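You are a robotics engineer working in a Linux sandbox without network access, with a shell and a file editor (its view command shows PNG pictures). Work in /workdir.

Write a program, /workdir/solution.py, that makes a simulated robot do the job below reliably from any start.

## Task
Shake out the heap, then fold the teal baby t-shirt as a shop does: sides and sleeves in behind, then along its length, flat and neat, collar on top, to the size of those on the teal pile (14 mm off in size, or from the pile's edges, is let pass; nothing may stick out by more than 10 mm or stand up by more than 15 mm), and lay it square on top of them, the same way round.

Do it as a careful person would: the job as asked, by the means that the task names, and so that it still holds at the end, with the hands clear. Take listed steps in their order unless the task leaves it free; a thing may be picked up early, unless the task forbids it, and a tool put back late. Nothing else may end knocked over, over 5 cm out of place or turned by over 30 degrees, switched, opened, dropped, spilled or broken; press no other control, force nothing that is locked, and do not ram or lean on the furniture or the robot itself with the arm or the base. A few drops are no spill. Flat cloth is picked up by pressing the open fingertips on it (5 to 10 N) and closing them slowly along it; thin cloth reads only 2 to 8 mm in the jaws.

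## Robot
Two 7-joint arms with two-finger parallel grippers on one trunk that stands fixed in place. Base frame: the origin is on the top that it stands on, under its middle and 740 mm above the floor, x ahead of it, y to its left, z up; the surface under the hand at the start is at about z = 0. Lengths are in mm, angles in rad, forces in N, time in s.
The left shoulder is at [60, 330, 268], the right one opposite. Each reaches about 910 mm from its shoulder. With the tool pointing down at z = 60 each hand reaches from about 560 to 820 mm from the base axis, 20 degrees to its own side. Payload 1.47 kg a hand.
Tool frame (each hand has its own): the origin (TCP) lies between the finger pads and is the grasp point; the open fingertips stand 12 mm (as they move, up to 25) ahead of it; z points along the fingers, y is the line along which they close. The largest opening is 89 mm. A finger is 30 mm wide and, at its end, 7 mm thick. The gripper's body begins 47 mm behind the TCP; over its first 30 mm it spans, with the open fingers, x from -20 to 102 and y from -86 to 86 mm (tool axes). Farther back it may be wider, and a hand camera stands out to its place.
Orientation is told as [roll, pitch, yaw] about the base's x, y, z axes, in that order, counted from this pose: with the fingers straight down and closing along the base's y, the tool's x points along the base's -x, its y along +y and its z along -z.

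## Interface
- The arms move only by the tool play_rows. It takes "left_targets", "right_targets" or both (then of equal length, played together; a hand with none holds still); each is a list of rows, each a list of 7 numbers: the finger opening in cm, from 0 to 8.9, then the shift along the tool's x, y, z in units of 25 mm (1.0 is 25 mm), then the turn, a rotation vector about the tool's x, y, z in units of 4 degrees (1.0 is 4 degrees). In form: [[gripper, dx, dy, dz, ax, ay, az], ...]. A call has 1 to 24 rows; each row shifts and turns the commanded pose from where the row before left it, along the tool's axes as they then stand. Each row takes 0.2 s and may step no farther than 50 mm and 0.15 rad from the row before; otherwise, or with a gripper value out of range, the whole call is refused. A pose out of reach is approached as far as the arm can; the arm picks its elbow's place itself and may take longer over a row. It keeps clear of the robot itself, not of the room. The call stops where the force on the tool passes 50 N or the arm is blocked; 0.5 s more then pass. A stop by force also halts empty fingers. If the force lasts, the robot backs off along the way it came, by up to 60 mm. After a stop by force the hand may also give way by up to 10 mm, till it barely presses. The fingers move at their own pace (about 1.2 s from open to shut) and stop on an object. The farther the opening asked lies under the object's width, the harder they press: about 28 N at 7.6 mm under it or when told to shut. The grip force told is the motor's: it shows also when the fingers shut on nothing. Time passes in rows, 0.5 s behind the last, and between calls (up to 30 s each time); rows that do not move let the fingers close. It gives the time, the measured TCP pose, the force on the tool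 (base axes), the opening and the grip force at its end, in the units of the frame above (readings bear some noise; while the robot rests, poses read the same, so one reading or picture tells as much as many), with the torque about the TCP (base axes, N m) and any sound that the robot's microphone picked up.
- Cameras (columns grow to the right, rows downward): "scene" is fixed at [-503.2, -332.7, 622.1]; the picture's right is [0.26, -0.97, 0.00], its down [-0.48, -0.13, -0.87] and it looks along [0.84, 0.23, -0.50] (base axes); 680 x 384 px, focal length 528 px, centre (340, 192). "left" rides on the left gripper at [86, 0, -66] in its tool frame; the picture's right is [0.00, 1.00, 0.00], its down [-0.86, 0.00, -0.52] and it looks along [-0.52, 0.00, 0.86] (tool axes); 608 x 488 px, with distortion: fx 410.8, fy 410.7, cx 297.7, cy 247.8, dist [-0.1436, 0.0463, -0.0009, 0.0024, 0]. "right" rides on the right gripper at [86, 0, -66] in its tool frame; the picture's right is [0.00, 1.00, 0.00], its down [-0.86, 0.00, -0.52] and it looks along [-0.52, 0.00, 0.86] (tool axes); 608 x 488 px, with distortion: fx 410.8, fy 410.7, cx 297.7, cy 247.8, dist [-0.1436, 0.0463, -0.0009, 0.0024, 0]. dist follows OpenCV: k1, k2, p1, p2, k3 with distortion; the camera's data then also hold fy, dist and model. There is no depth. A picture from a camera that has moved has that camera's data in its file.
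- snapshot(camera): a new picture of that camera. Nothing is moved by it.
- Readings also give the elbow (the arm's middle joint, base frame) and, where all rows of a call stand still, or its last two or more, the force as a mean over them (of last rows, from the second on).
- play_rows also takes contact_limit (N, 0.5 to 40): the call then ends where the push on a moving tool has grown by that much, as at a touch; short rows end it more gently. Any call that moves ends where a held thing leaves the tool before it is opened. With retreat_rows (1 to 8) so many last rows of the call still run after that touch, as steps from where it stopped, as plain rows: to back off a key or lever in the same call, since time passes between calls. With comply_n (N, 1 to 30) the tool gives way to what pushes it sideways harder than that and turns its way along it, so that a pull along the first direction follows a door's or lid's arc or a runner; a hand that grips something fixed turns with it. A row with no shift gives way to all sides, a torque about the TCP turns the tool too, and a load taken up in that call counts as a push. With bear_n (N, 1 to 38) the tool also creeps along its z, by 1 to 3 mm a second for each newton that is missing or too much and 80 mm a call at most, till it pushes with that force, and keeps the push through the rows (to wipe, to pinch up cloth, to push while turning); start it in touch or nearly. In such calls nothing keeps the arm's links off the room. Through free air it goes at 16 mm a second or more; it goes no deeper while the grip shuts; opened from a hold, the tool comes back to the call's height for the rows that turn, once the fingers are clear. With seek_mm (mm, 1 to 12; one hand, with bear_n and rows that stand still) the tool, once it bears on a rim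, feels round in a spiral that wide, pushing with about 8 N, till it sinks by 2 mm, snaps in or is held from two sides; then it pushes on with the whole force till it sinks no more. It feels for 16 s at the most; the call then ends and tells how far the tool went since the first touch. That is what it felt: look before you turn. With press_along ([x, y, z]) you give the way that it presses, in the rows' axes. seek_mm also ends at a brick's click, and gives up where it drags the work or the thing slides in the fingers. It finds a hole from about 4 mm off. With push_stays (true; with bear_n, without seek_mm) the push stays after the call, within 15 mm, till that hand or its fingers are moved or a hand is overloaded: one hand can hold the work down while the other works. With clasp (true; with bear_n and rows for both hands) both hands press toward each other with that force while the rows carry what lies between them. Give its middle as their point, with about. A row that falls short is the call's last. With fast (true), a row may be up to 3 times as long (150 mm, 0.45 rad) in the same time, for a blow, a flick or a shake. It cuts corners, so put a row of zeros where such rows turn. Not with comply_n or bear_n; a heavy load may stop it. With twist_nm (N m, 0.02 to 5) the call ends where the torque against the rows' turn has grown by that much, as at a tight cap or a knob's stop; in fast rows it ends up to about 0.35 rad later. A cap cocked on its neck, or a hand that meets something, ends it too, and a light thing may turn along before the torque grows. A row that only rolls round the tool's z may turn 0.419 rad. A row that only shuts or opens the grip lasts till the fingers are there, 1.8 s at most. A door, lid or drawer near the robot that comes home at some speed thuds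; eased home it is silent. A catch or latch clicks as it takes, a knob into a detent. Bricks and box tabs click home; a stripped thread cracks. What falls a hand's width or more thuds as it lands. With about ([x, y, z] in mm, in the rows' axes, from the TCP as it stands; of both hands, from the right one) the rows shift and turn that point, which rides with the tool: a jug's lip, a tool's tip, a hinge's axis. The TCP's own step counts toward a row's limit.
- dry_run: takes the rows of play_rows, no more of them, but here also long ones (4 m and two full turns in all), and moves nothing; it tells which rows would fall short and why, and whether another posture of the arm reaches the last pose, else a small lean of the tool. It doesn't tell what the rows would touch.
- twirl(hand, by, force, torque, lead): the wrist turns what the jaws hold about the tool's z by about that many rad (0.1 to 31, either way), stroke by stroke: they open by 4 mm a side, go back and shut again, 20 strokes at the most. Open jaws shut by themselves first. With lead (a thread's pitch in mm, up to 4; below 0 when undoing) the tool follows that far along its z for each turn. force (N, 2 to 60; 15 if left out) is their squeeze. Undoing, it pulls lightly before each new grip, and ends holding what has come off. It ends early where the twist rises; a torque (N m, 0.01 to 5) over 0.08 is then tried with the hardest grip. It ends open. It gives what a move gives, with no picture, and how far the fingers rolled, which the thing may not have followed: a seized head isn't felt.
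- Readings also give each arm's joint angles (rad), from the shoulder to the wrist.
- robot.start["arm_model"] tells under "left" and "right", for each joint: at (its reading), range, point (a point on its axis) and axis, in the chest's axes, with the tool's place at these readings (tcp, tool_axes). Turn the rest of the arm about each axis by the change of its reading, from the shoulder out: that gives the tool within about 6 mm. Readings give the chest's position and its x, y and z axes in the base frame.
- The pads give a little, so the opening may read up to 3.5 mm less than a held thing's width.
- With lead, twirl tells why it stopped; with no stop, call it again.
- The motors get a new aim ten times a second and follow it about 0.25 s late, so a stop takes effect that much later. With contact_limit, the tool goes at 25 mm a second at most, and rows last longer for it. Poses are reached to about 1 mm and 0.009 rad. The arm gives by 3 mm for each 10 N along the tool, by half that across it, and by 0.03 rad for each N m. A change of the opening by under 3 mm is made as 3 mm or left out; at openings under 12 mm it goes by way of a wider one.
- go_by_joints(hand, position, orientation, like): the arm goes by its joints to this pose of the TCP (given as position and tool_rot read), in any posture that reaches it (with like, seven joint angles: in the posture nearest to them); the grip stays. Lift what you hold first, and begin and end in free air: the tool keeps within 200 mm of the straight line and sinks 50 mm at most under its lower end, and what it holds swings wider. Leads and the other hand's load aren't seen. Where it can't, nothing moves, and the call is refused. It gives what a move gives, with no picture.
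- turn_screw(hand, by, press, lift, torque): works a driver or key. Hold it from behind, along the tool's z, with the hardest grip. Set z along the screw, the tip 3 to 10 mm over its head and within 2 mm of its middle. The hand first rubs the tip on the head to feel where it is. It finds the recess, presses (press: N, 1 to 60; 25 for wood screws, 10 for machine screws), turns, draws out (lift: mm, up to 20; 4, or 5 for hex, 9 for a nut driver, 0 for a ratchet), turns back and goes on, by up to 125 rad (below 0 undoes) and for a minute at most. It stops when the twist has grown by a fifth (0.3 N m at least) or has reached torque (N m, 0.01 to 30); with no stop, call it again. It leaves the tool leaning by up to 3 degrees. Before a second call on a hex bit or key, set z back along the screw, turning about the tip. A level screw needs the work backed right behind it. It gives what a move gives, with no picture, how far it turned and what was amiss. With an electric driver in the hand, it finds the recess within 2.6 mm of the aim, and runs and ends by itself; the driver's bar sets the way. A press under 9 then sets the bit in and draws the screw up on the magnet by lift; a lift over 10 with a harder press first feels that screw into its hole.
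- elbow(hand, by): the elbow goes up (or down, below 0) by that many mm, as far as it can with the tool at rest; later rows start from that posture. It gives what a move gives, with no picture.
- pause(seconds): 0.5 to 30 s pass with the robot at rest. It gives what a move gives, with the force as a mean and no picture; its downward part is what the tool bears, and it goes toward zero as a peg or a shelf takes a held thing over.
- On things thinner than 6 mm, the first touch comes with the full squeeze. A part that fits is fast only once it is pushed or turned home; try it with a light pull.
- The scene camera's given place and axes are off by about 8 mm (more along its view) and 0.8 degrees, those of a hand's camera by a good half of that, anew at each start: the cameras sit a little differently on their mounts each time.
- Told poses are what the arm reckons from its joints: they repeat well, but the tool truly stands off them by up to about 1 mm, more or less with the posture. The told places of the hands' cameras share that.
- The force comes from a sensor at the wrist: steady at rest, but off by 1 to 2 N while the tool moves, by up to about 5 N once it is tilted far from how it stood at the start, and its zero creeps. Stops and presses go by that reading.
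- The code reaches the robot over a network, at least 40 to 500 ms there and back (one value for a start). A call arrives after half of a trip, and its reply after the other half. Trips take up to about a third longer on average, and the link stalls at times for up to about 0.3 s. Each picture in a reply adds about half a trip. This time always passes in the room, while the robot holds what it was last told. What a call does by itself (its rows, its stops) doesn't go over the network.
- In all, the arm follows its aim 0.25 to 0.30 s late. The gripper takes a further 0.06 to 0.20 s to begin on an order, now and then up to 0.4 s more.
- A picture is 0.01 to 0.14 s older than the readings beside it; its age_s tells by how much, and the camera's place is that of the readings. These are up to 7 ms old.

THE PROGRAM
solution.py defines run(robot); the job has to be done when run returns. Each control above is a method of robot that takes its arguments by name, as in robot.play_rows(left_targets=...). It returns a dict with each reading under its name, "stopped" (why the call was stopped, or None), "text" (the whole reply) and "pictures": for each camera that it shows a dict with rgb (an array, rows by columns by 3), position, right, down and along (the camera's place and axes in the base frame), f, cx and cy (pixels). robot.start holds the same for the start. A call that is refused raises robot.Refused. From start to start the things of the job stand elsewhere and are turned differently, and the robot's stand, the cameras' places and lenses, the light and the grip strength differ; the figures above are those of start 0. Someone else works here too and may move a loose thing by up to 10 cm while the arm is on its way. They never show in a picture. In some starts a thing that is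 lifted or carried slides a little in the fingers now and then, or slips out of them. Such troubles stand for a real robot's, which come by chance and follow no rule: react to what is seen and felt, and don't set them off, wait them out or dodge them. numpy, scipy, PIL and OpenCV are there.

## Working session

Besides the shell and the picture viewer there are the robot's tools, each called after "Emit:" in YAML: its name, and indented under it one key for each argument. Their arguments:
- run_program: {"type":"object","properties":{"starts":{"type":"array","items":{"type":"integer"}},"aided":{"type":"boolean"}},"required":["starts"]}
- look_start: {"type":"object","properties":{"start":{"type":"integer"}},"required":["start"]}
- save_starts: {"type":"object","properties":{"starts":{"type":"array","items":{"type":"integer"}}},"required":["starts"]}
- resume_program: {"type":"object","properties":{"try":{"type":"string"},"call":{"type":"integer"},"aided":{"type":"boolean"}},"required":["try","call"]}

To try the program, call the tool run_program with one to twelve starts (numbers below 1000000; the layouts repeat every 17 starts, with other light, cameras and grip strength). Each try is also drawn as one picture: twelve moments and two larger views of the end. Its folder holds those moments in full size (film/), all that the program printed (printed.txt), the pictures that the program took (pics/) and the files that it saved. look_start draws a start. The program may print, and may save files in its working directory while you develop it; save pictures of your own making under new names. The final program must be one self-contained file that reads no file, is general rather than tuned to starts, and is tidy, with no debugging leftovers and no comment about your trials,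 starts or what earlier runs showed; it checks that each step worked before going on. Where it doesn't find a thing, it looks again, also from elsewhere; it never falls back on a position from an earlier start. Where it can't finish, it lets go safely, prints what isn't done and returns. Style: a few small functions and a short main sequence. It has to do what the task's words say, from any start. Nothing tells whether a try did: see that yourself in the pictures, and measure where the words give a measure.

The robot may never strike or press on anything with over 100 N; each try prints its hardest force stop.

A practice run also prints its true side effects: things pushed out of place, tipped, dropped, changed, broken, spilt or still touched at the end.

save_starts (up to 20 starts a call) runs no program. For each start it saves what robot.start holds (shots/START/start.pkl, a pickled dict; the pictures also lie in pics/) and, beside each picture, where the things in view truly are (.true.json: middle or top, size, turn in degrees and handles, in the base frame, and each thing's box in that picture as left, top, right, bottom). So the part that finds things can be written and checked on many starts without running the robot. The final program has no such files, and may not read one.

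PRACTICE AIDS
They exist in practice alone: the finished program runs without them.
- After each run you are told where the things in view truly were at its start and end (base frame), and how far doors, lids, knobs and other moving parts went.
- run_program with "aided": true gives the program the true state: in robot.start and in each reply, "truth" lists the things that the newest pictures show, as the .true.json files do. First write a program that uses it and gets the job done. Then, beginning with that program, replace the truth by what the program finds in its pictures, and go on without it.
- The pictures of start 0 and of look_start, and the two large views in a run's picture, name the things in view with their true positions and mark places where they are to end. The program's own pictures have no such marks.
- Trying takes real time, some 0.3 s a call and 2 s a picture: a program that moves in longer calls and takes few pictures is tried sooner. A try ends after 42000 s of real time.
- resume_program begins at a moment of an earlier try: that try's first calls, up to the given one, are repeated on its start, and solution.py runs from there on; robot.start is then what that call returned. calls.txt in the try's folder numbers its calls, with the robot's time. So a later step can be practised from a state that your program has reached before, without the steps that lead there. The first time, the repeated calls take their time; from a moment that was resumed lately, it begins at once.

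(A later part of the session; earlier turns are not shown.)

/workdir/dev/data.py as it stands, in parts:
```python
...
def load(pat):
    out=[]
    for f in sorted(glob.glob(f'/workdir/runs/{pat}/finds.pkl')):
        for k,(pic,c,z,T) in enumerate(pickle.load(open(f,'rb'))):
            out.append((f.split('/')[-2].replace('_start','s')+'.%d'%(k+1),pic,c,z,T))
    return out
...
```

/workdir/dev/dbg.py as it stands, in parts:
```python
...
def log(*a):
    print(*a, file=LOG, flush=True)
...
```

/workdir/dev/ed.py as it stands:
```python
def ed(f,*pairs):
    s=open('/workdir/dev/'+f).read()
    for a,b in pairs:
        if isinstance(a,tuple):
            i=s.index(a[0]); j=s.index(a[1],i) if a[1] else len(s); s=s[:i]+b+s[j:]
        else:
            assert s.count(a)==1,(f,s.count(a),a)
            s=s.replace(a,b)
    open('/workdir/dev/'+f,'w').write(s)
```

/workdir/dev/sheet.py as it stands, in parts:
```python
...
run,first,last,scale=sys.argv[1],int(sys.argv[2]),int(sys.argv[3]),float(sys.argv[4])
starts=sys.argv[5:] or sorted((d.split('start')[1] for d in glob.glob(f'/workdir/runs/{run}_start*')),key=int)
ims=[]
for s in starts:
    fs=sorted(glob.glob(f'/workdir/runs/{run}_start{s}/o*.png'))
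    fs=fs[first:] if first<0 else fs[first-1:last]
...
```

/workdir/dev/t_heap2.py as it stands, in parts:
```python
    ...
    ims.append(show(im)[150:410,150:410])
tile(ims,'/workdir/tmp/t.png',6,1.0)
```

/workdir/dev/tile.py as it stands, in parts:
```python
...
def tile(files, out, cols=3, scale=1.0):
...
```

```bash
cd /workdir; for s in 0 1 3 4 5 6 7 8 9 10 11 12; do echo "== s$s"; head -1 runs/032_start$s/log.txt; grep -E "^(strip|packet|staged|ON PILE|JUDGE|RELIEF|T drag)" runs/032_start$s/log.txt | cut -c1-200; done
```

```text
== s0
0 {'lays': 6, 'skim': 6, 'start': -172, 'land': 80, 'shoulder': 68, 'end': 313, 'lean': 9, 'nip_lean': 14, 'hang': 128, 'end_lean': 20, 'over': 10}
strip [341. 161.] [85.  7.] [[-81, 72], [-79, 79], [-77, 81], [-78, 81], [-81, 81], [-80, 82], [-81, 83], [-81, 84]]
strip [344. 161.] [72.  7.] [[-83, 70], [-81, 79], [-79, 80], [-78, 80], [-80, 80], [-80, 81], [-82, 83], [-82, 83]]
packet [163. 162.]
staged [239.  -4.] 4 [171. 162.]
T drag0 [[299, 49, 20], [319, -24, 14], [248, -18, 5], [228, -9, 9]] [282, -4, 24] 0.27 top 48.0
T drag1 [[313, -489, 19], [328, -509, 186], [270, -487, 135], [243, -468, 47]] [333, -489, 165] 0.12 top 245.0
T drag2 [[317, -488, 2], [317, -614, 52], [258, -549, 46], [247, -476, 27]] [318, -583, 54] 0.32 top 79.0
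ON PILE [-2. -1.] 5 0.75
JUDGE nothing
RELIEF [10. 18. 27. 32.] [-42. -66.]
RELIEF [10. 16. 24. 28.] [ 71. -43.]
JUDGE nothing
== s1
1 {'lays': 6, 'skim': 6, 'start': -172, 'land': 80, 'shoulder': 76, 'end': 313, 'lean': 9, 'nip_lean': 14, 'hang': 128, 'end_lean': 38, 'over': 10}
strip [342. 162.] [92. -7.] [[-83, 83], [-84, 85], [-84, 85], [-83, 84], [-81, 81], [-80, 81], [-82, 81], [-79, 82]]
strip [343. 162.] [70. -8.] [[-84, 83], [-84, 84], [-84, 85], [-84, 83], [-81, 81], [-80, 81], [-82, 80], [-79, 81]]
packet [173. 168.]
staged [239.  -6.] -8 [174. 169.]
T drag0 [[309, 29, 9], [297, -57, 11], [259, 20, 7], [251, -30, 9]] [322, -8, 5] 0.27 top 36.0
T drag1 [[212, -392, 24], [201, -435, 198], [148, -433, 136], [169, -376, 1]] [210, -414, 153] 0.14 top 244.0
T drag2 [[215, -401, 9], [260, -542, 52], [188, -502, 46], [161, -374, 3]] [251, -492, 44] 0.36 top 73.0
ON PILE [ 2. -2.] -4 0.82
JUDGE nothing
RELIEF [14. 18. 28. 36.] [-38. -55.]
RELIEF [14. 20. 26. 33.] [-15. -59.]
RELIEF [14. 20. 26. 30.] [-25. -60.]
RELIEF [14. 20. 26. 30.] [-27. -59.]
JUDGE nothing
== s3
3 {'lays': 6, 'skim': 6, 'start': -172, 'land': 80, 'shoulder': 68, 'end': 321, 'lean': 0, 'nip_lean': 14, 'hang': 128, 'end_lean': 38, 'over': 10}
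strip [343. 162.] [89.  2.] [[-83, 82], [-82, 84], [-83, 83], [-82, 82], [-81, 81], [-79, 78], [-80, 78], [-79, 81]]
strip [344. 160.] [70.  1.] [[-82, 84], [-80, 85], [-82, 84], [-81, 81], [-80, 80], [-79, 78], [-80, 79], [-80, 81]]
packet [175. 168.]
staged [240.   2.] 4 [178. 170.]
T drag0 [[306, 53, 9], [313, -34, 14], [258, -21, 5], [225, 3, 5]] [314, 23, 11] 0.28 top 34.0
T drag1 [[274, -448, 11], [265, -470, 200], [215, -443, 185], [235, -353, 2]] [274, -460, 145] 0.16 top 238.0
T drag2 [[274, -451, 2], [230, -590, 53], [180, -561, 48], [227, -352, 9]] [254, -538, 47] 0.38 top 71.0
ON PILE [1. 2.] 1 0.87
JUDGE nothing
RELIEF [12. 20. 24. 32.] [-54. -57.]
RELIEF [12. 20. 24. 27.] [ 52. -54.]
JUDGE nothing
== s4
4 {'lays': 6, 'skim': 6, 'start': -172, 'land': 80, 'shoulder': 76, 'end': 321, 'lean': 9, 'nip_lean': 14, 'hang': 128, 'end_lean': 20, 'over': 10}
strip [343. 165.] [112.  -9.] [[-84, 81], [-83, 84], [-81, 84], [-83, 83], [-83, 82], [-82, 83], [-84, 83], [-85, 82]]
strip [342. 165.] [ 69. -13.] [[-81, 82], [-81, 84], [-80, 84], [-82, 83], [-83, 82], [-81, 83], [-84, 83], [-85, 82]]
packet [164. 168.]
staged [236.   1.] -7 [169. 170.]
T drag0 [[314, 30, 10], [302, -53, 11], [262, 27, 8], [253, -21, 9]] [317, -7, 8] 0.27 top 36.0
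T drag1 [[314, -531, 16], [311, -542, 198], [269, -500, 132], [245, -424, 1]] [319, -526, 151] 0.16 top 243.0
T drag2 [[319, -535, 2], [265, -664, 52], [240, -578, 47], [246, -430, 1]] [288, -617, 49] 0.37 top 79.0
ON PILE [-3. -7.] 4 0.87
JUDGE nothing
RELIEF [12. 15. 30. 38.] [ 59. -64.]
RELIEF [10. 15. 26. 30.] [-53. -52.]
RELIEF [12. 16. 26. 32.] [ 59. -66.]
RELIEF [ 9. 14. 20. 26.] [ 62. -66.]
JUDGE nothing
== s5
5 {'lays': 6, 'skim': 6, 'start': -172, 'land': 80, 'shoulder': 68, 'end': 313, 'lean': 9, 'nip_lean': 14, 'hang': 128, 'end_lean': 20, 'over': 10}
strip [348. 167.] [89.  4.] [[-84, 79], [-84, 82], [-84, 84], [-84, 85], [-84, 84], [-82, 83], [-84, 83], [-83, 84]]
strip [349. 167.] [70.  8.] [[-85, 79], [-84, 82], [-84, 83], [-84, 84], [-84, 84], [-82, 82], [-84, 82], [-85, 84]]
== s6
6 {'lays': 6, 'skim': 6, 'start': -172, 'land': 80, 'shoulder': 76, 'end': 313, 'lean': 0, 'nip_lean': 14, 'hang': 128, 'end_lean': 38, 'over': 10}
strip [340. 161.] [88. 11.] [[-90, 76], [-87, 79], [-82, 79], [-81, 80], [-80, 81], [-79, 78], [-80, 78], [-79, 79]]
strip [343. 161.] [72. 12.] [[-89, 76], [-87, 79], [-84, 81], [-81, 81], [-81, 80], [-80, 79], [-80, 78], [-81, 78]]
packet [183. 167.]
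staged [237.  -0.] 7 [179. 168.]
T drag0 [[291, 61, 14], [303, -31, 12], [243, -47, 3], [246, -8, 12]] [315, 7, 7] 0.27 top 35.0
T drag1 [[286, -397, 14], [270, -403, 200], [210, -388, 210], [244, -311, 2]] [282, -392, 157] 0.16 top 237.0
T drag2 [[286, -403, 3], [258, -530, 50], [194, -532, 47], [240, -309, 5]] [274, -485, 47] 0.37 top 71.0
ON PILE [-2.  3.] 4 0.79
JUDGE nothing
RELIEF [12. 21. 30. 34.] [-48. -42.]
RELIEF [10. 20. 27. 32.] [-24. -42.]
RELIEF [10. 20. 27. 30.] [-32. -43.]
RELIEF [10. 18. 27. 30.] [-34. -43.]
JUDGE nothing
== s7
7 {'lays': 6, 'skim': 6, 'start': -172, 'land': 80, 'shoulder': 68, 'end': 321, 'lean': 9, 'nip_lean': 14, 'hang': 140, 'end_lean': 38, 'over': 10}
== s8
8 {'lays': 6, 'skim': 6, 'start': -172, 'land': 80, 'shoulder': 76, 'end': 321, 'lean': 9, 'nip_lean': 14, 'hang': 140, 'end_lean': 20, 'over': 10}
strip [343. 163.] [ 92. -11.] [[-82, 80], [-86, 81], [-82, 82], [-82, 82], [-82, 82], [-81, 81], [-83, 82], [-86, 78]]
strip [344. 162.] [ 68. -12.] [[-81, 79], [-84, 80], [-80, 81], [-81, 82], [-81, 81], [-80, 81], [-84, 82], [-87, 78]]
packet [175. 165.]
staged [236.   0.] -2 [175. 166.]
T drag0 [[309, 44, 17], [295, -36, 9], [254, 28, 5], [251, -23, 12]] [316, -1, 7] 0.27 top 40.0
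T drag1 [[206, -395, 21], [203, -406, 192], [160, -420, 134], [154, -422, 1]] [214, -390, 156] 0.12 top 248.0
T drag2 [[206, -391, 2], [256, -518, 49], [191, -485, 45], [154, -421, 1]] [255, -475, 48] 0.35 top 82.0
ON PILE [-3. -4.] 2 0.91
JUDGE nothing
RELIEF [ 9. 15. 27. 34.] [-37. -69.]
RELIEF [ 9. 14. 22. 32.] [ 56. -70.]
RELIEF [10. 15. 21. 26.] [-57. -58.]
JUDGE nothing
== s9
9 {'lays': 6, 'skim': 6, 'start': -172, 'land': 80, 'shoulder': 68, 'end': 313, 'lean': 0, 'nip_lean': 14, 'hang': 140, 'end_lean': 20, 'over': 10}
strip [346. 162.] [89. -5.] [[-80, 79], [-81, 81], [-82, 82], [-82, 82], [-81, 81], [-81, 81], [-85, 82], [-90, 81]]
strip [348. 162.] [70. -8.] [[-78, 81], [-80, 83], [-82, 83], [-82, 82], [-81, 81], [-81, 81], [-85, 80], [-91, 80]]
packet [162. 168.]
staged [241.  -4.] -2 [167. 169.]
T drag0 [[319, 34, 11], [307, -43, 10], [269, 27, 12], [243, -8, 9]] [285, 0, 13] 0.26 top 49.0
T drag1 [[242, -479, 21], [242, -497, 195], [197, -494, 129], [180, -518, 45]] [234, -467, 151] 0.11 top 240.0
T drag2 [[243, -485, 2], [299, -604, 49], [231, -561, 49], [170, -523, 17]] [288, -554, 46] 0.34 top 77.0
ON PILE [0. 6.] 5 0.75
JUDGE nothing
RELIEF [10. 16. 26. 33.] [-58. -60.]
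RELIEF [12. 16. 24. 28.] [ 44. -70.]
JUDGE nothing
== s10
10 {'lays': 6, 'skim': 6, 'start': -172, 'land': 80, 'shoulder': 76, 'end': 313, 'lean': 9, 'nip_lean': 14, 'hang': 140, 'end_lean': 38, 'over': 10}
strip [345. 158.] [88.  0.] [[-78, 82], [-80, 80], [-80, 80], [-79, 79], [-80, 79], [-78, 78], [-82, 77], [-85, 76]]
strip [348. 159.] [71.  1.] [[-79, 82], [-80, 81], [-81, 80], [-80, 80], [-80, 79], [-79, 78], [-83, 77], [-87, 75]]
packet [163. 165.]
staged [248.  -0.] 7 [174. 165.]
T drag0 [[313, 61, 13], [311, -19, 8], [236, -43, 3], [247, -1, 16]] [323, 11, 7] 0.26 top 36.0
T drag1 [[263, -453, 29], [248, -457, 181], [171, -441, 203], [191, -364, 2]] [257, -451, 155] 0.14 top 233.0
T drag2 [[266, -457, 14], [243, -564, 55], [160, -577, 48], [183, -365, 5]] [254, -535, 53] 0.36 top 72.0
ON PILE [-2.  2.] 3 0.85
JUDGE nothing
RELIEF [14. 26. 33. 38.] [-46. -47.]
RELIEF [14. 24. 32. 33.] [-30. -45.]
RELIEF [12. 22. 30. 32.] [ 63. -38.]
RELIEF [12. 21. 28. 32.] [-36. -42.]
JUDGE nothing
== s11
11 {'lays': 6, 'skim': 6, 'start': -172, 'land': 80, 'shoulder': 68, 'end': 321, 'lean': 9, 'nip_lean': 14, 'hang': 140, 'end_lean': 38, 'over': 10}
strip [347. 157.] [88. -8.] [[-79, 85], [-80, 84], [-81, 82], [-80, 80], [-78, 78], [-76, 77], [-75, 78], [-74, 79]]
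strip [349. 157.] [ 70. -10.] [[-79, 86], [-81, 85], [-81, 83], [-79, 80], [-78, 78], [-77, 78], [-77, 77], [-76, 77]]
packet [160. 164.]
staged [243.  -2.] 2 [165. 166.]
T drag0 [[311, 55, 18], [316, -36, 14], [250, -42, 3], [221, 6, 12]] [287, 2, 17] 0.26 top 44.0
T drag1 [[305, -514, 14], [310, -526, 196], [250, -500, 203], [224, -451, 6]] [321, -508, 153] 0.14 top 238.0
T drag2 [[304, -515, 2], [287, -644, 52], [220, -635, 47], [224, -450, 5]] [306, -603, 44] 0.36 top 73.0
ON PILE [-1.  1.] 4 0.71
JUDGE nothing
RELIEF [10. 20. 27. 33.] [-47. -56.]
RELIEF [10. 20. 28. 32.] [ 41. -66.]
RELIEF [10. 18. 26. 28.] [  3. -27.]
JUDGE nothing
== s12
12 {'lays': 6, 'skim': 6, 'start': -172, 'land': 80, 'shoulder': 76, 'end': 321, 'lean': 0, 'nip_lean': 14, 'hang': 140, 'end_lean': 20, 'over': 10}
strip [337. 167.] [109.   1.] [[-82, 82], [-84, 84], [-85, 85], [-85, 84], [-84, 84], [-83, 83], [-85, 79], [-85, 78]]
strip [335. 166.] [70.  2.] [[-84, 82], [-86, 83], [-87, 84], [-85, 85], [-83, 83], [-83, 82], [-85, 80], [-85, 78]]
packet [165. 173.]
staged [242.  -0.] 3 [164. 174.]
T drag0 [[311, 52, 11], [309, -43, 10], [263, 0, 5], [265, -15, 17]] [318, 5, 8] 0.28 top 39.0
T drag1 [[265, -472, 12], [262, -492, 194], [220, -465, 130], [223, -382, 2]] [270, -478, 147] 0.15 top 240.0
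T drag2 [[266, -472, 2], [248, -614, 49], [211, -536, 46], [223, -380, 1]] [263, -563, 47] 0.39 top 76.0
ON PILE [-4. -0.] 5 0.89
JUDGE nothing
RELIEF [ 9. 16. 24. 32.] [-46. -66.]
RELIEF [10. 16. 22. 28.] [ 67. -64.]
RELIEF [10. 16. 24. 28.] [ 51. -63.]
JUDGE nothing
```

```bash
cd /workdir; ls shots/0/pics 2>/dev/null; python3 - <<'E'
import pickle,glob,json
S=pickle.load(open('runs/032_start1/finds.pkl','rb'))
print({k:v for k,v in S[-1][3].items()})
f=glob.glob('shots/*/pics/*right*.true.json')[0]
print(open(f).read()[:2500])
E
grep -n -B3 -A3 "JUDGE" runs/032_start1/log.txt | cut -c1-220; ls runs/032_start1/pics | tail
```

```text
000_left.json
000_left.png
000_left.true.json
000_right.json
000_right.png
000_right.true.json
000_scene.json
000_scene.png
000_scene.true.json
{'name': 'teal baby t-shirt', 'centre': [174.0, -517.0, 43.0], 'corners': [[81.0, -403.0, 9.0], [159.0, -635.0, 45.0], [285.0, -577.0, 54.0], [145.0, -369.0, 5.0]], 'top_z': 67.0, 'own_corners': [[218.0, -403.0, 14.0], [264.0, -549.0, 51.0], [190.0, -506.0, 46.0], [153.0, -375.0, 2.0]], 'lies_open': 0.38, 'neck': [255.0, -496.0, 44.0], 'piles': [([184, -528, 30], 27), ([189, -517, 10], 24)]}
{"time_s": 0.0, "things": [{"name": "teal baby t-shirt", "centre": [133.0, -106.0, 32.0], "corners": [[53.0, -35.0, 13.0], [51.0, -167.0, 14.0], [209.0, -166.0, 6.0], [217.0, -61.0, 8.0]], "top_z": 108.0, "own_corners": [[86.0, -142.0, 2.0], [119.0, -129.0, 2.0], [216.0, -157.0, 5.0], [98.0, -33.0, 6.0]], "lies_open": 0.23, "neck": [217.0, -61.0, 8.0]}, {"name": "purple washcloth", "centre": [469.0, -359.0, 28.0], "corners": [[370.0, -376.0, 27.0], [534.0, -419.0, 27.0], [568.0, -302.0, 27.0], [359.0, -298.0, 27.0]], "top_z": 60.0, "own_corners": [[479.0, -351.0, 11.0], [563.0, -323.0, 19.0], [568.0, -302.0,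 27.0], [359.0, -298.0, 27.0]], "lies_open": 0.25, "box": [349, 49, 533, 294]}, {"name": "small wicker basket", "centre": [463.0, -350.0, 35.0], "size": [190.0, 250.0, 70.0], "yaw": -90.0, "tilt": 0, "foot_top_z": [0.0, 70.0], "box": [334, 30, 608, 324]}, {"name": "filler leaflet", "centre": [537.0, -670.0, 133.0], "size": [420.0, 193.0, 265.0], "yaw": -90.0, "tilt": 0, "foot_top_z": [0.0, 265.0], "box": [-18, 150, 329, 509]}, {"name": "box leaflet", "centre": [537.0, 180.0, 133.0], "size": [420.0, 193.0, 265.0], "yaw": -90.0, "tilt": 0, "foot_top_z": [0.0, 265.0]}, {"name": "folded baby t-shirt", "centre": [178.0, -530.0, 30.0], "size": [163.0, 178.0, 20.0], "yaw": -107.0, "tilt": 0, "foot_top_z": [20.0, 40.0]}, {"name": "folded baby t-shirt", "centre": [186.0, -537.0, 10.0], "size": [163.0, 178.0, 20.0], "yaw": -109.0, "tilt": 0, "foot_top_z": [-2.0, 22.0]}]}
184-  mv t=354.1 real=1371 l cmd[260, 460, 415, 180, 0, 0, 89] got[260, 460, 428] yaw-180 w88.3 F[0, 0, 0] r cmd[136, -529, 245, 180, -20, 0, 89] got[132, -528, 256] yaw180 w88.8 F[0, 1, 2] 
185-  mv t=355.5 real=1372 l cmd[260, 460, 415, 180, 0, 0, 89] got[260, 460, 427] yaw-180 w88.3 F[0, 0, 0] r cmd[154, -543, 408, 207, -28, -14, 89] got[149, -546, 420] yaw-153 w88.8 F[0, 1, 1] 
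186-  mv t=356.8 real=1373 l cmd[260, 460, 328, 180, 0, 0, 89] got[260, 460, 340] yaw-180 w88.3 F[0, 0, 0] r cmd[154, -543, 408, 207, -28, -14, 89] got[148, -546, 419] yaw-153 w88.8 F[0, 1, 1] 
187:JUDGE nothing
188-  mv t=358.6 real=1375 l cmd[260, 460, 415, 180, 0, 0, 89] got[260, 460, 427] yaw-180 w88.3 F[0, 0, 0] r cmd[154, -543, 408, 207, -28, -14, 89] got[148, -546, 419] yaw-153 w88.8 F[0, 1, 2] 
189-  mv t=360.0 real=1376 l cmd[260, 460, 415, 180, 0, 0, 89] got[260, 460, 427] yaw-180 w88.3 F[0, 0, 0] r cmd[167, -507, 247, 210, -21, -12, 89] got[162, -510, 258] yaw-150 w88.8 F[0, 1, 1] 
190-  mv t=361.2 real=1377 l cmd[260, 460, 328, 180, 0, 0, 89] got[260, 460, 340] yaw-180 w88.3 F[0, 0, 0] r cmd[167, -507, 247, 210, -21, -12, 89] got[162, -509, 258] yaw-150 w88.8 F[0, 1, 1] 
--
252-  mv t=451.1 real=1551 l cmd[260, 460, 415, 180, 0, 0, 89] got[259, 459, 428] yaw-180 w88.3 F[0, 0, 0] r cmd[161, -574, 247, 180, -24, 0, 89] got[156, -574, 258] yaw-180 w88.8 F[0, 1, 2] 
253-  mv t=452.5 real=1552 l cmd[260, 460, 415, 180, 0, 0, 89] got[259, 459, 427] yaw-180 w88.3 F[0, 0, 0] r cmd[154, -543, 408, 207, -28, -14, 89] got[149, -546, 419] yaw-153 w88.8 F[0, 1, 2] 
254-  mv t=453.7 real=1553 l cmd[260, 460, 328, 180, 0, 0, 89] got[260, 459, 341] yaw-180 w88.8 F[0, 0, 0] r cmd[154, -543, 408, 207, -28, -14, 89] got[149, -546, 419] yaw-153 w88.8 F[0, 1, 2] 
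255:JUDGE nothing
256-  mv t=455.5 real=1555 l cmd[260, 460, 415, 180, 0, 0, 89] got[259, 459, 428] yaw-180 w88.3 F[0, 0, 0] r cmd[154, -543, 408, 207, -28, -14, 89] got[149, -546, 419] yaw-153 w88.8 F[0, 2, 2] 
257-  mv swing right [275, -359, 245, 270, 0, 15, 89] dt2.9 J[0.2, -1.0, -0.0, 2.7, -0.3, 1.4, -1.4] 
258-  mv t=459.6 real=1557 l cmd[260, 460, 328, 180, 0, 0, 89] got[259, 459, 340] yaw-180 w88.8 F[0, 0, 0] r cmd[275, -359, 152, 270, 0, 15, 89] got[275, -355, 164] yaw-90 w88.8 F[0, 0, 1] 
226_right.json
226_right.png
237_right.json
237_right.png
242_right.json
242_right.png
246_right.json
246_right.png
250_right.json
250_right.png
```

```bash
cd /workdir; for s in 0 1 3 4 5 6 7 8 9 10 11 12; do [ -d runs/031_start$s ] || continue; echo "== s$s"; head -1 runs/031_start$s/log.txt; grep -E "^(pile|packet|staged|ON PILE|RELIEF|T drag|T   piles)" runs/031_start$s/log.txt | cut -c1-200; done; ls runs | grep 031
```

```text
== s0
0 {'short': 8, 'hem_short': 0, 'sleeve_z': 10, 'bend': 6, 'drawn': 58, 'lays': 5, 'shake': True, 'over': 31, 'play': 6, 'force': 5, 'brush': 22, 'sleeve': 180, 'peel': 0.9, 'sides': (1,), 'stop': 89, 'skim': 4.5, 'flicks': [(55, 0, 30), (-55, 0, 30), (55, 0, 30), (-55, 0, 30), (0, 0, 70), (0, 0, -50), (0, 0, 70), (0, 0, -50)], 'shoulder': 66, 'speed': 22, 'higher': 0}
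pile [ 246. -574.] -9 [177. 163.] 40.0
== s1
1 {'short': 8, 'hem_short': 0, 'sleeve_z': 10, 'bend': 6, 'drawn': 58, 'lays': 5, 'shake': True, 'over': 31, 'play': 6, 'force': 5, 'brush': 22, 'sleeve': 180, 'peel': 0.9, 'sides': (1,), 'stop': 89, 'skim': 5.5, 'flicks': [(55, 0, 30), (-55, 0, 30), (55, 0, 30), (-55, 0, 30), (0, 0, 70), (0, 0, -50), (0, 0, 70), (0, 0, -50)], 'shoulder': 80, 'speed': 22, 'higher': 0}
pile [ 183. -529.] 27 [179. 163.] 38.5
packet [165. 173.]
staged [245. -39.] 5 [171. 175.]
T drag0 [[320, 1, 10], [327, -86, 14], [259, -95, 4], [242, -49, 5]] [322, -30, 7] 0.28 top 39.0
T   piles [([184, -528, 30], 27), ([189, -517, 10], 24)]
T drag1 [[250, -418, 26], [221, -441, 83], [163, -470, 99], [163, -448, 41]] [231, -452, 56] 0.2 top 127.0
T   piles [([184, -528, 30], 27), ([189, -517, 10], 24)]
T drag2 [[226, -416, 39], [248, -496, 88], [196, -537, 101], [171, -493, 59]] [234, -465, 54] 0.25 top 131.0
T   piles [([184, -528, 30], 27), ([189, -517, 10], 24)]
T drag3 [[234, -443, 50], [270, -539, 54], [221, -587, 46], [185, -526, 45]] [250, -496, 46] 0.3 top 80.0
T   piles [([184, -529, 30], 27), ([189, -517, 10], 24)]
ON PILE [  3. -14.] 19 0.6
ON PILE [3. 4.] 3 0.66
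ON PILE [-0.  0.] 1 0.67
RELIEF [12. 22. 33. 38.] [-26. -54.]
RELIEF [12. 21. 28. 36.] [-37.  67.]
RELIEF [12. 22. 27. 30.] [ 14. -61.]
== s3
3 {'short': 8, 'hem_short': 0, 'sleeve_z': 10, 'bend': 6, 'drawn': 58, 'lays': 5, 'shake': True, 'over': 31, 'play': 6, 'force': 5, 'brush': 22, 'sleeve': 180, 'peel': 0.9, 'sides': (1,), 'stop': 89, 'skim': 6.5, 'flicks': [(55, 0, 30), (-55, 0, 30), (55, 0, 30), (-55, 0, 30), (0, 0, 70), (0, 0, -50), (0, 0, 70), (0, 0, -50)], 'shoulder': 66, 'speed': 45, 'higher': 0}
pile [ 178. -530.] -17 [177. 162.] 40.0
packet [157. 161.]
staged [247. -39.] 2 [162. 161.]
T drag0 [[314, 1, 10], [310, -65, 9], [278, -16, 18], [250, -1, 9]] [314, -42, 6] 0.25 top 47.0
T   piles [([186, -537, 10], -19)]
T drag1 [[272, -442, 15], [257, -475, 74], [232, -441, 35], [211, -423, 14]] [267, -472, 46] 0.18 top 132.0
T   piles [([178, -530, 30], -17), ([186, -537, 10], -19)]
T drag2 [[262, -472, 47], [239, -534, 82], [219, -480, 65], [200, -455, 45]] [253, -515, 61] 0.22 top 136.0
T   piles [([177, -532, 30], -16), ([186, -537, 10], -19)]
T drag3 [[252, -511, 50], [227, -579, 49], [209, -523, 55], [191, -490, 49]] [246, -553, 50] 0.26 top 81.0
T   piles [([176, -537, 30], -15), ([186, -537, 10], -19)]
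ON PILE [0. 3.] -2 0.84
RELIEF [16. 24. 33. 44.] [63. 66.]
RELIEF [16. 22. 32. 50.] [65. 64.]
RELIEF [18. 22. 33. 42.] [67. 64.]
== s4
4 {'short': 8, 'hem_short': 0, 'sleeve_z': 10, 'bend': 6, 'drawn': 58, 'lays': 5, 'shake': True, 'over': 31, 'play': 6, 'force': 5, 'brush': 22, 'sleeve': 180, 'peel': 0.9, 'sides': (1,), 'stop': 89, 'skim': 4.5, 'flicks': [(55, 0, 30), (-55, 0, 30), (55, 0, 30), (-55, 0, 30), (0, 0, 70), (0, 0, -50), (0, 0, 70), (0, 0, -50)], 'shoulder': 80, 'speed': 45, 'higher': 0}
pile [ 216. -592.] -21 [177. 163.] 38.5
packet [169. 167.]
staged [242. -42.] -11 [176. 169.]
T drag0 [[336, -26, 11], [310, -110, 14], [239, -17, 12], [232, -58, 4]] [306, -39, 10] 0.29 top 36.0
T   piles []
T drag1 [[329, -489, 11], [303, -562, 74], [241, -491, 33], [231, -514, 39]] [302, -507, 41] 0.21 top 129.0
T   piles [([218, -594, 30], -21), ([226, -598, 10], -23)]
T drag2 [[317, -530, 25], [279, -625, 77], [227, -538, 62], [217, -556, 56]] [284, -565, 62] 0.24 top 132.0
T   piles [([216, -599, 30], -19), ([226, -599, 10], -23)]
T drag3 [[310, -556, 52], [265, -668, 48], [215, -580, 57], [204, -590, 45]] [270, -609, 49] 0.28 top 86.0
T   piles [([214, -605, 30], -17), ([225, -601, 10], -23)]
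ON PILE [ -5. -14.] -3 0.41
ON PILE [-1. 12.] 7 0.5
ON PILE [-1.  1.] 2 0.46
RELIEF [ 9. 21. 30. 38.] [-28. -58.]
RELIEF [10. 21. 27. 33.] [-63.  63.]
RELIEF [10. 21. 27. 30.] [-23. -57.]
== s5
5 {'short': 8, 'hem_short': 0, 'sleeve_z': 10, 'bend': 6, 'drawn': 58, 'lays': 5, 'shake': True, 'over': 31, 'play': 6, 'force': 5, 'brush': 22, 'sleeve': 180, 'peel': 0.9, 'sides': (1,), 'stop': 89, 'skim': 5.5, 'flicks': [(55, 0, 30), (-55, 0, 30), (55, 0, 30), (-55, 0, 30), (0, 0, 70), (0, 0, -50), (0, 0, 70), (0, 0, -50)], 'shoulder': 66, 'speed': 22, 'higher': 0}
pile [ 178. -544.] -28 [178. 164.] 38.5
packet [172. 176.]
staged [247. -47.] -10 [179. 175.]
T drag0 [[335, -25, 13], [303, -95, 5], [259, -40, 9], [232, -32, 5]] [320, -38, 7] 0.29 top 38.0
T   piles [([187, -547, 10], -30)]
T drag1 [[300, -467, 17], [265, -509, 82], [222, -468, 40], [199, -453, 22]] [281, -480, 31] 0.22 top 132.0
T   piles [([179, -545, 30], -28), ([187, -547, 10], -30)]
T drag2 [[283, -504, 42], [233, -570, 88], [200, -512, 61], [183, -488, 51]] [259, -525, 55] 0.24 top 135.0
T   piles [([177, -550, 30], -27), ([187, -547, 10], -30)]
T drag3 [[267, -538, 56], [209, -614, 53], [183, -549, 47], [168, -520, 45]] [240, -562, 47] 0.29 top 84.0
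T   piles [([177, -550, 30], -27), ([187, -547, 10], -30)]
ON PILE [-9. -3.] 1 0.69
ON PILE [-2.  2.] 0 0.62
RELIEF [10. 21. 36. 60.] [-75. -60.]
RELIEF [10. 21. 34. 44.] [-51.  65.]
RELIEF [10. 21. 30. 34.] [ 28. -66.]
== s6
6 {'short': 8, 'hem_short': 0, 'sleeve_z': 10, 'bend': 6, 'drawn': 58, 'lays': 5, 'shake': True, 'over': 31, 'play': 6, 'force': 5, 'brush': 22, 'sleeve': 180, 'peel': 0.9, 'sides': (1,), 'stop': 89, 'skim': 6.5, 'flicks': [(55, 0, 30), (-55, 0, 30), (55, 0, 30), (-55, 0, 30), (0, 0, 70), (0, 0, -50), (0, 0, 70), (0, 0, -50)], 'shoulder': 80, 'speed': 22, 'higher': 0}
pile [ 202. -481.] -6 [177. 163.] 40.0
packet [163. 169.]
staged [249. -41.] 2 [174. 168.]
T drag0 [[311, 0, 9], [314, -83, 11], [267, -12, 19], [265, -31, 9]] [330, -36, 6] 0.29 top 38.0
T   piles [([202, -480, 30], -6), ([210, -483, 10], -9)]
T drag1 [[274, -281, 11], [309, -354, 13], [245, -380, 29], [243, -327, 9]] [285, -382, 49] 0.27 top 126.0
T   piles [([202, -480, 30], -6), ([210, -483, 10], -9)]
T drag2 [[255, -328, 11], [297, -385, 17], [241, -426, 57], [233, -377, 12]] [280, -442, 66] 0.28 top 129.0
T   piles [([202, -480, 30], -6), ([210, -483, 10], -9)]
T drag3 [[244, -350, 12], [293, -397, 41], [237, -467, 50], [223, -392, 24]] [276, -484, 43] 0.33 top 76.0
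T   piles [([202, -485, 30], -4), ([210, -483, 10], -9)]
ON PILE [-4. -7.] 1 0.5
ON PILE [-2.  6.] -8 0.68
ON PILE [-3.  4.] -6 0.7
RELIEF [ 3. 18. 27. 54.] [-51.   3.]
RELIEF [ 3. 16. 24. 52.] [-52.   1.]
RELIEF [ 4. 18. 26. 54.] [-54.   2.]
== s7
7 {'short': 8, 'hem_short': 0, 'sleeve_z': 10, 'bend': 6, 'drawn': 58, 'lays': 5, 'shake': True, 'over': 31, 'play': 6, 'force': 5, 'brush': 22, 'sleeve': 180, 'peel': 0.9, 'sides': (1,), 'stop': 89, 'skim': 4.5, 'flicks': [(55, 0, 30), (-55, 0, 30), (55, 0, 30), (-55, 0, 30), (0, 0, 70), (0, 0, -50), (0, 0, 70), (0, 0, -50)], 'shoulder': 66, 'speed': 45, 'higher': 20}
pile [ 164. -492.] -19 [178. 164.] 35.5
== s8
8 {'short': 8, 'hem_short': 0, 'sleeve_z': 10, 'bend': 6, 'drawn': 58, 'lays': 5, 'shake': True, 'over': 31, 'play': 6, 'force': 5, 'brush': 22, 'sleeve': 180, 'peel': 0.9, 'sides': (1,), 'stop': 89, 'skim': 5.5, 'flicks': [(55, 0, 30), (-55, 0, 30), (55, 0, 30), (-55, 0, 30), (0, 0, 70), (0, 0, -50), (0, 0, 70), (0, 0, -50)], 'shoulder': 80, 'speed': 45, 'higher': 20}
== s9
9 {'short': 8, 'hem_short': 0, 'sleeve_z': 10, 'bend': 6, 'drawn': 58, 'lays': 5, 'shake': True, 'over': 31, 'play': 6, 'force': 5, 'brush': 22, 'sleeve': 180, 'peel': 0.9, 'sides': (1,), 'stop': 89, 'skim': 6.5, 'flicks': [(55, 0, 30), (-55, 0, 30), (55, 0, 30), (-55, 0, 30), (0, 0, 70), (0, 0, -50), (0, 0, 70), (0, 0, -50)], 'shoulder': 66, 'speed': 22, 'higher': 20}
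pile [ 221. -596.] 26 [178. 164.] 38.5
packet [169. 164.]
staged [246. -48.] -9 [176. 169.]
T drag0 [[333, -21, 15], [307, -105, 14], [248, -44, 5], [235, -9, 16]] [317, -41, 6] 0.28 top 35.0
T   piles []
T drag1 [[256, -469, 18], [257, -509, 104], [190, -525, 48], [164, -509, 22]] [246, -491, 51] 0.18 top 141.0
T   piles [([222, -595, 30], 26), ([227, -583, 10], 23)]
T drag2 [[255, -481, 43], [281, -563, 111], [205, -562, 69], [169, -536, 55]] [260, -528, 71] 0.23 top 145.0
T   piles [([222, -595, 30], 26), ([227, -583, 10], 23)]
T drag3 [[269, -509, 54], [304, -611, 52], [219, -594, 45], [184, -565, 56]] [275, -560, 47] 0.3 top 75.0
T   piles [([222, -595, 30], 26), ([227, -583, 10], 23)]
ON PILE [ 1. -2.] 0 0.87
RELIEF [12. 24. 33. 38.] [-20.  61.]
RELIEF [14. 24. 30. 33.] [-55. -48.]
RELIEF [12. 22. 28. 32.] [-15.  50.]
== s10
10 {'short': 8, 'hem_short': 0, 'sleeve_z': 10, 'bend': 6, 'drawn': 58, 'lays': 5, 'shake': True, 'over': 31, 'play': 6, 'force': 5, 'brush': 22, 'sleeve': 180, 'peel': 0.9, 'sides': (1,), 'stop': 89, 'skim': 4.5, 'flicks': [(55, 0, 30), (-55, 0, 30), (55, 0, 30), (-55, 0, 30), (0, 0, 70), (0, 0, -50), (0, 0, 70), (0, 0, -50)], 'shoulder': 80, 'speed': 22, 'higher': 20}
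pile [ 183. -534.] -4 [178. 163.] 40.0
packet [167. 181.]
staged [248. -43.] 3 [171. 180.]
T drag0 [[314, 13, 14], [324, -72, 12], [227, -32, 5], [183, 13, 21]] [288, -36, 12] 0.27 top 54.0
T   piles [([182, -533, 30], -4), ([191, -534, 10], -7)]
T drag1 [[260, -435, 19], [261, -477, 93], [172, -450, 51], [134, -397, 21]] [270, -452, 50] 0.19 top 151.0
T   piles [([182, -533, 30], -4), ([191, -534, 10], -7)]
T drag2 [[253, -459, 49], [254, -543, 96], [166, -497, 72], [125, -435, 38]] [263, -493, 68] 0.24 top 155.0
T   piles [([182, -533, 30], -4), ([191, -534, 10], -7)]
T drag3 [[249, -486, 49], [253, -581, 50], [163, -532, 46], [121, -461, 56]] [260, -523, 48] 0.31 top 85.0
T   piles [([184, -546, 30], 1), ([191, -534, 10], -6)]
ON PILE [  1. -23.] 8 0.56
ON PILE [-2.  1.] -3 0.59
ON PILE [-2.  1.] -1 0.6
RELIEF [12. 20. 36. 45.] [-39.  60.]
RELIEF [12. 20. 32. 39.] [-14. -62.]
RELIEF [12. 20. 28. 33.] [-55.  57.]
== s11
11 {'short': 8, 'hem_short': 0, 'sleeve_z': 10, 'bend': 6, 'drawn': 58, 'lays': 5, 'shake': True, 'over': 31, 'play': 6, 'force': 5, 'brush': 22, 'sleeve': 180, 'peel': 0.9, 'sides': (1,), 'stop': 89, 'skim': 5.5, 'flicks': [(55, 0, 30), (-55, 0, 30), (55, 0, 30), (-55, 0, 30), (0, 0, 70), (0, 0, -50), (0, 0, 70), (0, 0, -50)], 'shoulder': 66, 'speed': 45, 'higher': 20}
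pile [ 227. -590.] -12 [177. 163.] 38.5
packet [162. 168.]
staged [246. -44.] -5 [167. 170.]
T drag0 [[331, -8, 11], [317, -94, 12], [266, -21, 10], [250, -63, 10]] [316, -36, 9] 0.28 top 43.0
T   piles []
T drag1 [[324, -497, 14], [314, -542, 107], [267, -507, 41], [247, -524, 65]] [313, -514, 54] 0.18 top 147.0
T   piles [([227, -591, 30], -12), ([235, -597, 10], -15)]
T drag2 [[318, -522, 41], [300, -605, 114], [258, -547, 66], [237, -571, 79]] [303, -562, 71] 0.22 top 154.0
T   piles [([227, -592, 30], -12), ([235, -597, 10], -15)]
T drag3 [[313, -549, 53], [290, -656, 54], [252, -579, 49], [228, -605, 46]] [297, -596, 48] 0.28 top 87.0
T   piles [([227, -592, 30], -12), ([235, -597, 10], -15)]
ON PILE [-2. -0.] -2 0.8
RELIEF [14. 21. 30. 38.] [ 62. -61.]
RELIEF [14. 22. 32. 34.] [-44.  66.]
RELIEF [12. 21. 26. 32.] [-32. -61.]
== s12
12 {'short': 8, 'hem_short': 0, 'sleeve_z': 10, 'bend': 6, 'drawn': 58, 'lays': 5, 'shake': True, 'over': 31, 'play': 6, 'force': 5, 'brush': 22, 'sleeve': 180, 'peel': 0.9, 'sides': (1,), 'stop': 89, 'skim': 6.5, 'flicks': [(55, 0, 30), (-55, 0, 30), (55, 0, 30), (-55, 0, 30), (0, 0, 70), (0, 0, -50), (0, 0, 70), (0, 0, -50)], 'shoulder': 80, 'speed': 45, 'higher': 20}
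pile [ 193. -559.] -8 [176. 162.] 40.0
031_start0
031_start1
031_start10
031_start11
031_start12
031_start3
031_start4
031_start5
031_start6
031_start7
031_start8
031_start9
```

```bash
cd /workdir; for s in 0 1 3 4 6 8 9 10 11 12; do echo "== s$s"; grep -B3 "T drag0" runs/032_start$s/log.txt | grep -E "mv" | cut -c1-200 | tail -2; done
```

```text
== s0
  mv t=365.5 real=1353 l cmd[260, 460, 328, 180, 0, 0, 89] got[260, 459, 341] yaw-180 w88.8 F[0, 0, 0] r cmd[244, -73, 112, 184, 1, -14, 44] got[245, -80, 135] yaw-176 w43.7 F[0, 0, -1] 
  mv t=369.4 real=1379 r cmd[243, -51, 1, 184, 1, -14, 0] got[246, -56, 30] yaw-176 w6.9 F[1, -4, 15] 
== s1
  mv t=325.2 real=1100 l cmd[260, 460, 328, 180, 0, 0, 89] got[260, 459, 340] yaw-180 w88.3 F[0, 0, 0] r cmd[230, -78, 112, 172, -2, -14, 44] got[230, -84, 135] yaw172 w48.3 F[0, 0, 1] 
  mv t=329.5 real=1131 r cmd[233, -56, 1, 172, -2, -14, 0] got[234, -60, 29] yaw172 w7.2 F[-1, -4, 20] 
== s3
  mv t=324.0 real=1232 l cmd[260, 460, 328, 180, 0, 0, 89] got[260, 460, 341] yaw-180 w88.8 F[0, 1, 0] r cmd[246, -71, 112, 184, 1, -14, 44] got[246, -78, 135] yaw-176 w43.7 F[0, 0, 0] 
  mv t=327.9 real=1256 r cmd[244, -49, 1, 184, 1, -14, 0] got[246, -54, 30] yaw-176 w7.3 F[0, -4, 16] 
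== s4
  mv t=309.1 real=1008 l cmd[260, 460, 328, 180, 0, 0, 89] got[260, 460, 340] yaw-180 w88.3 F[1, 0, 0] r cmd[227, -71, 112, 173, -2, -14, 44] got[226, -77, 135] yaw173 w44.5 F[0, -1, 0] 
  mv t=312.9 real=1033 r cmd[229, -49, 1, 173, -2, -14, 0] got[230, -54, 29] yaw173 w7.7 F[0, -4, 16] 
== s6
  mv t=322.5 real=1232 l cmd[260, 460, 328, 180, 0, 0, 89] got[260, 460, 340] yaw180 w88.8 F[0, 0, 0] r cmd[246, -72, 112, 187, 2, -14, 44] got[246, -77, 136] yaw-173 w44.4 F[-2, 0, 0] 
  mv t=326.5 real=1266 r cmd[243, -50, 1, 187, 2, -14, 0] got[245, -54, 31] yaw-173 w6.4 F[-2, -2, 17] 
== s8
  mv t=335.6 real=1142 l cmd[260, 460, 328, 180, 0, 0, 89] got[260, 460, 340] yaw-180 w88.4 F[0, 0, 0] r cmd[233, -71, 112, 178, -1, -14, 44] got[233, -77, 136] yaw178 w46.4 F[0, 0, 0] 
  mv t=339.5 real=1170 r cmd[234, -49, 1, 178, -1, -14, 0] got[235, -54, 29] yaw178 w7.2 F[0, -3, 14] 
== s9
  mv t=352.3 real=1200 l cmd[260, 460, 328, 180, 0, 0, 89] got[261, 459, 340] yaw180 w88.4 F[0, 0, 0] r cmd[239, -76, 112, 178, -1, -14, 44] got[238, -82, 135] yaw178 w43.7 F[0, 0, 1] 
  mv t=356.2 real=1226 r cmd[239, -54, 1, 178, -1, -14, 0] got[241, -59, 29] yaw178 w6.7 F[1, -3, 15] 
== s10
  mv t=350.3 real=1236 l cmd[260, 460, 328, 180, 0, 0, 89] got[260, 460, 340] yaw-180 w88.9 F[0, 0, 0] r cmd[256, -70, 112, 187, 2, -14, 44] got[257, -76, 135] yaw-173 w44.5 F[1, 0, 0] 
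  mv t=354.3 real=1263 r cmd[254, -48, 1, 187, 2, -14, 0] got[257, -54, 30] yaw-173 w6.1 F[1, -4, 14] 
== s11
  mv t=344.1 real=1177 l cmd[260, 460, 328, 180, 0, 0, 89] got[260, 459, 340] yaw-180 w88.8 F[0, 0, 0] r cmd[246, -73, 112, 182, 0, -14, 44] got[246, -79, 135] yaw-178 w43.7 F[0, 0, 0] 
  mv t=347.9 real=1203 r cmd[245, -51, 1, 182, 0, -14, 0] got[247, -56, 30] yaw-178 w8.1 F[0, -5, 19] 
== s12
  mv t=290.1 real=1026 l cmd[260, 460, 328, 180, 0, 0, 89] got[260, 460, 340] yaw-180 w88.8 F[0, 0, 0] r cmd[245, -75, 112, 183, 1, -14, 44] got[246, -81, 135] yaw-177 w43.5 F[0, 0, 0] 
  mv t=293.9 real=1052 r cmd[244, -53, 1, 183, 1, -14, 0] got[246, -58, 30] yaw-177 w7.1 F[2, -4, 16] 
```

```bash
cd /workdir; cat > dev/crop.py <<'E'
import sys,glob,os,re,cv2,numpy as np
sys.path.insert(0,'/workdir/dev'); from tile import tile
# crop.py RUN tag[,tag] half scale : pictures of the find just before a log line beginning with tag
run,tags,half,scale=sys.argv[1],sys.argv[2].split(','),int(sys.argv[3]),float(sys.argv[4])
starts=sys.argv[5:] or sorted((d.split('start')[1] for d in glob.glob(f'/workdir/runs/{run}_start*')),key=int)
ims=[]
for s in starts:
    d=f'/workdir/runs/{run}_start{s}'
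    L=open(d+'/log.txt').read().split('\n'); last=None; got={}
    for l in L:
        if l.startswith('find'): last=int(l.split()[1])
        for t in tags:
            if l.startswith(t): got[t]=last
    if not got: continue
    for t in tags:
        f=glob.glob(d+'/o%02d_*.png'%got[t]) if t in got else []
        im=cv2.imread(f[0])[260-half:260+half,260-half:260+half] if f else np.zeros((2*half,2*half,3),np.uint8)
        im=cv2.resize(im,None,fx=scale,fy=scale,interpolation=cv2.INTER_AREA if scale<1 else cv2.INTER_CUBIC)
        cv2.putText(im,f's{s} {t}',(3,12),0,0.42,(0,0,255),1); ims.append(im)
tile(ims,'/workdir/tmp/t.png',int(os.environ.get('COLS',6)),1)
E
COLS=6 python3 dev/crop.py 032 packet,staged 120 1.1
```

```text
(no output)
```

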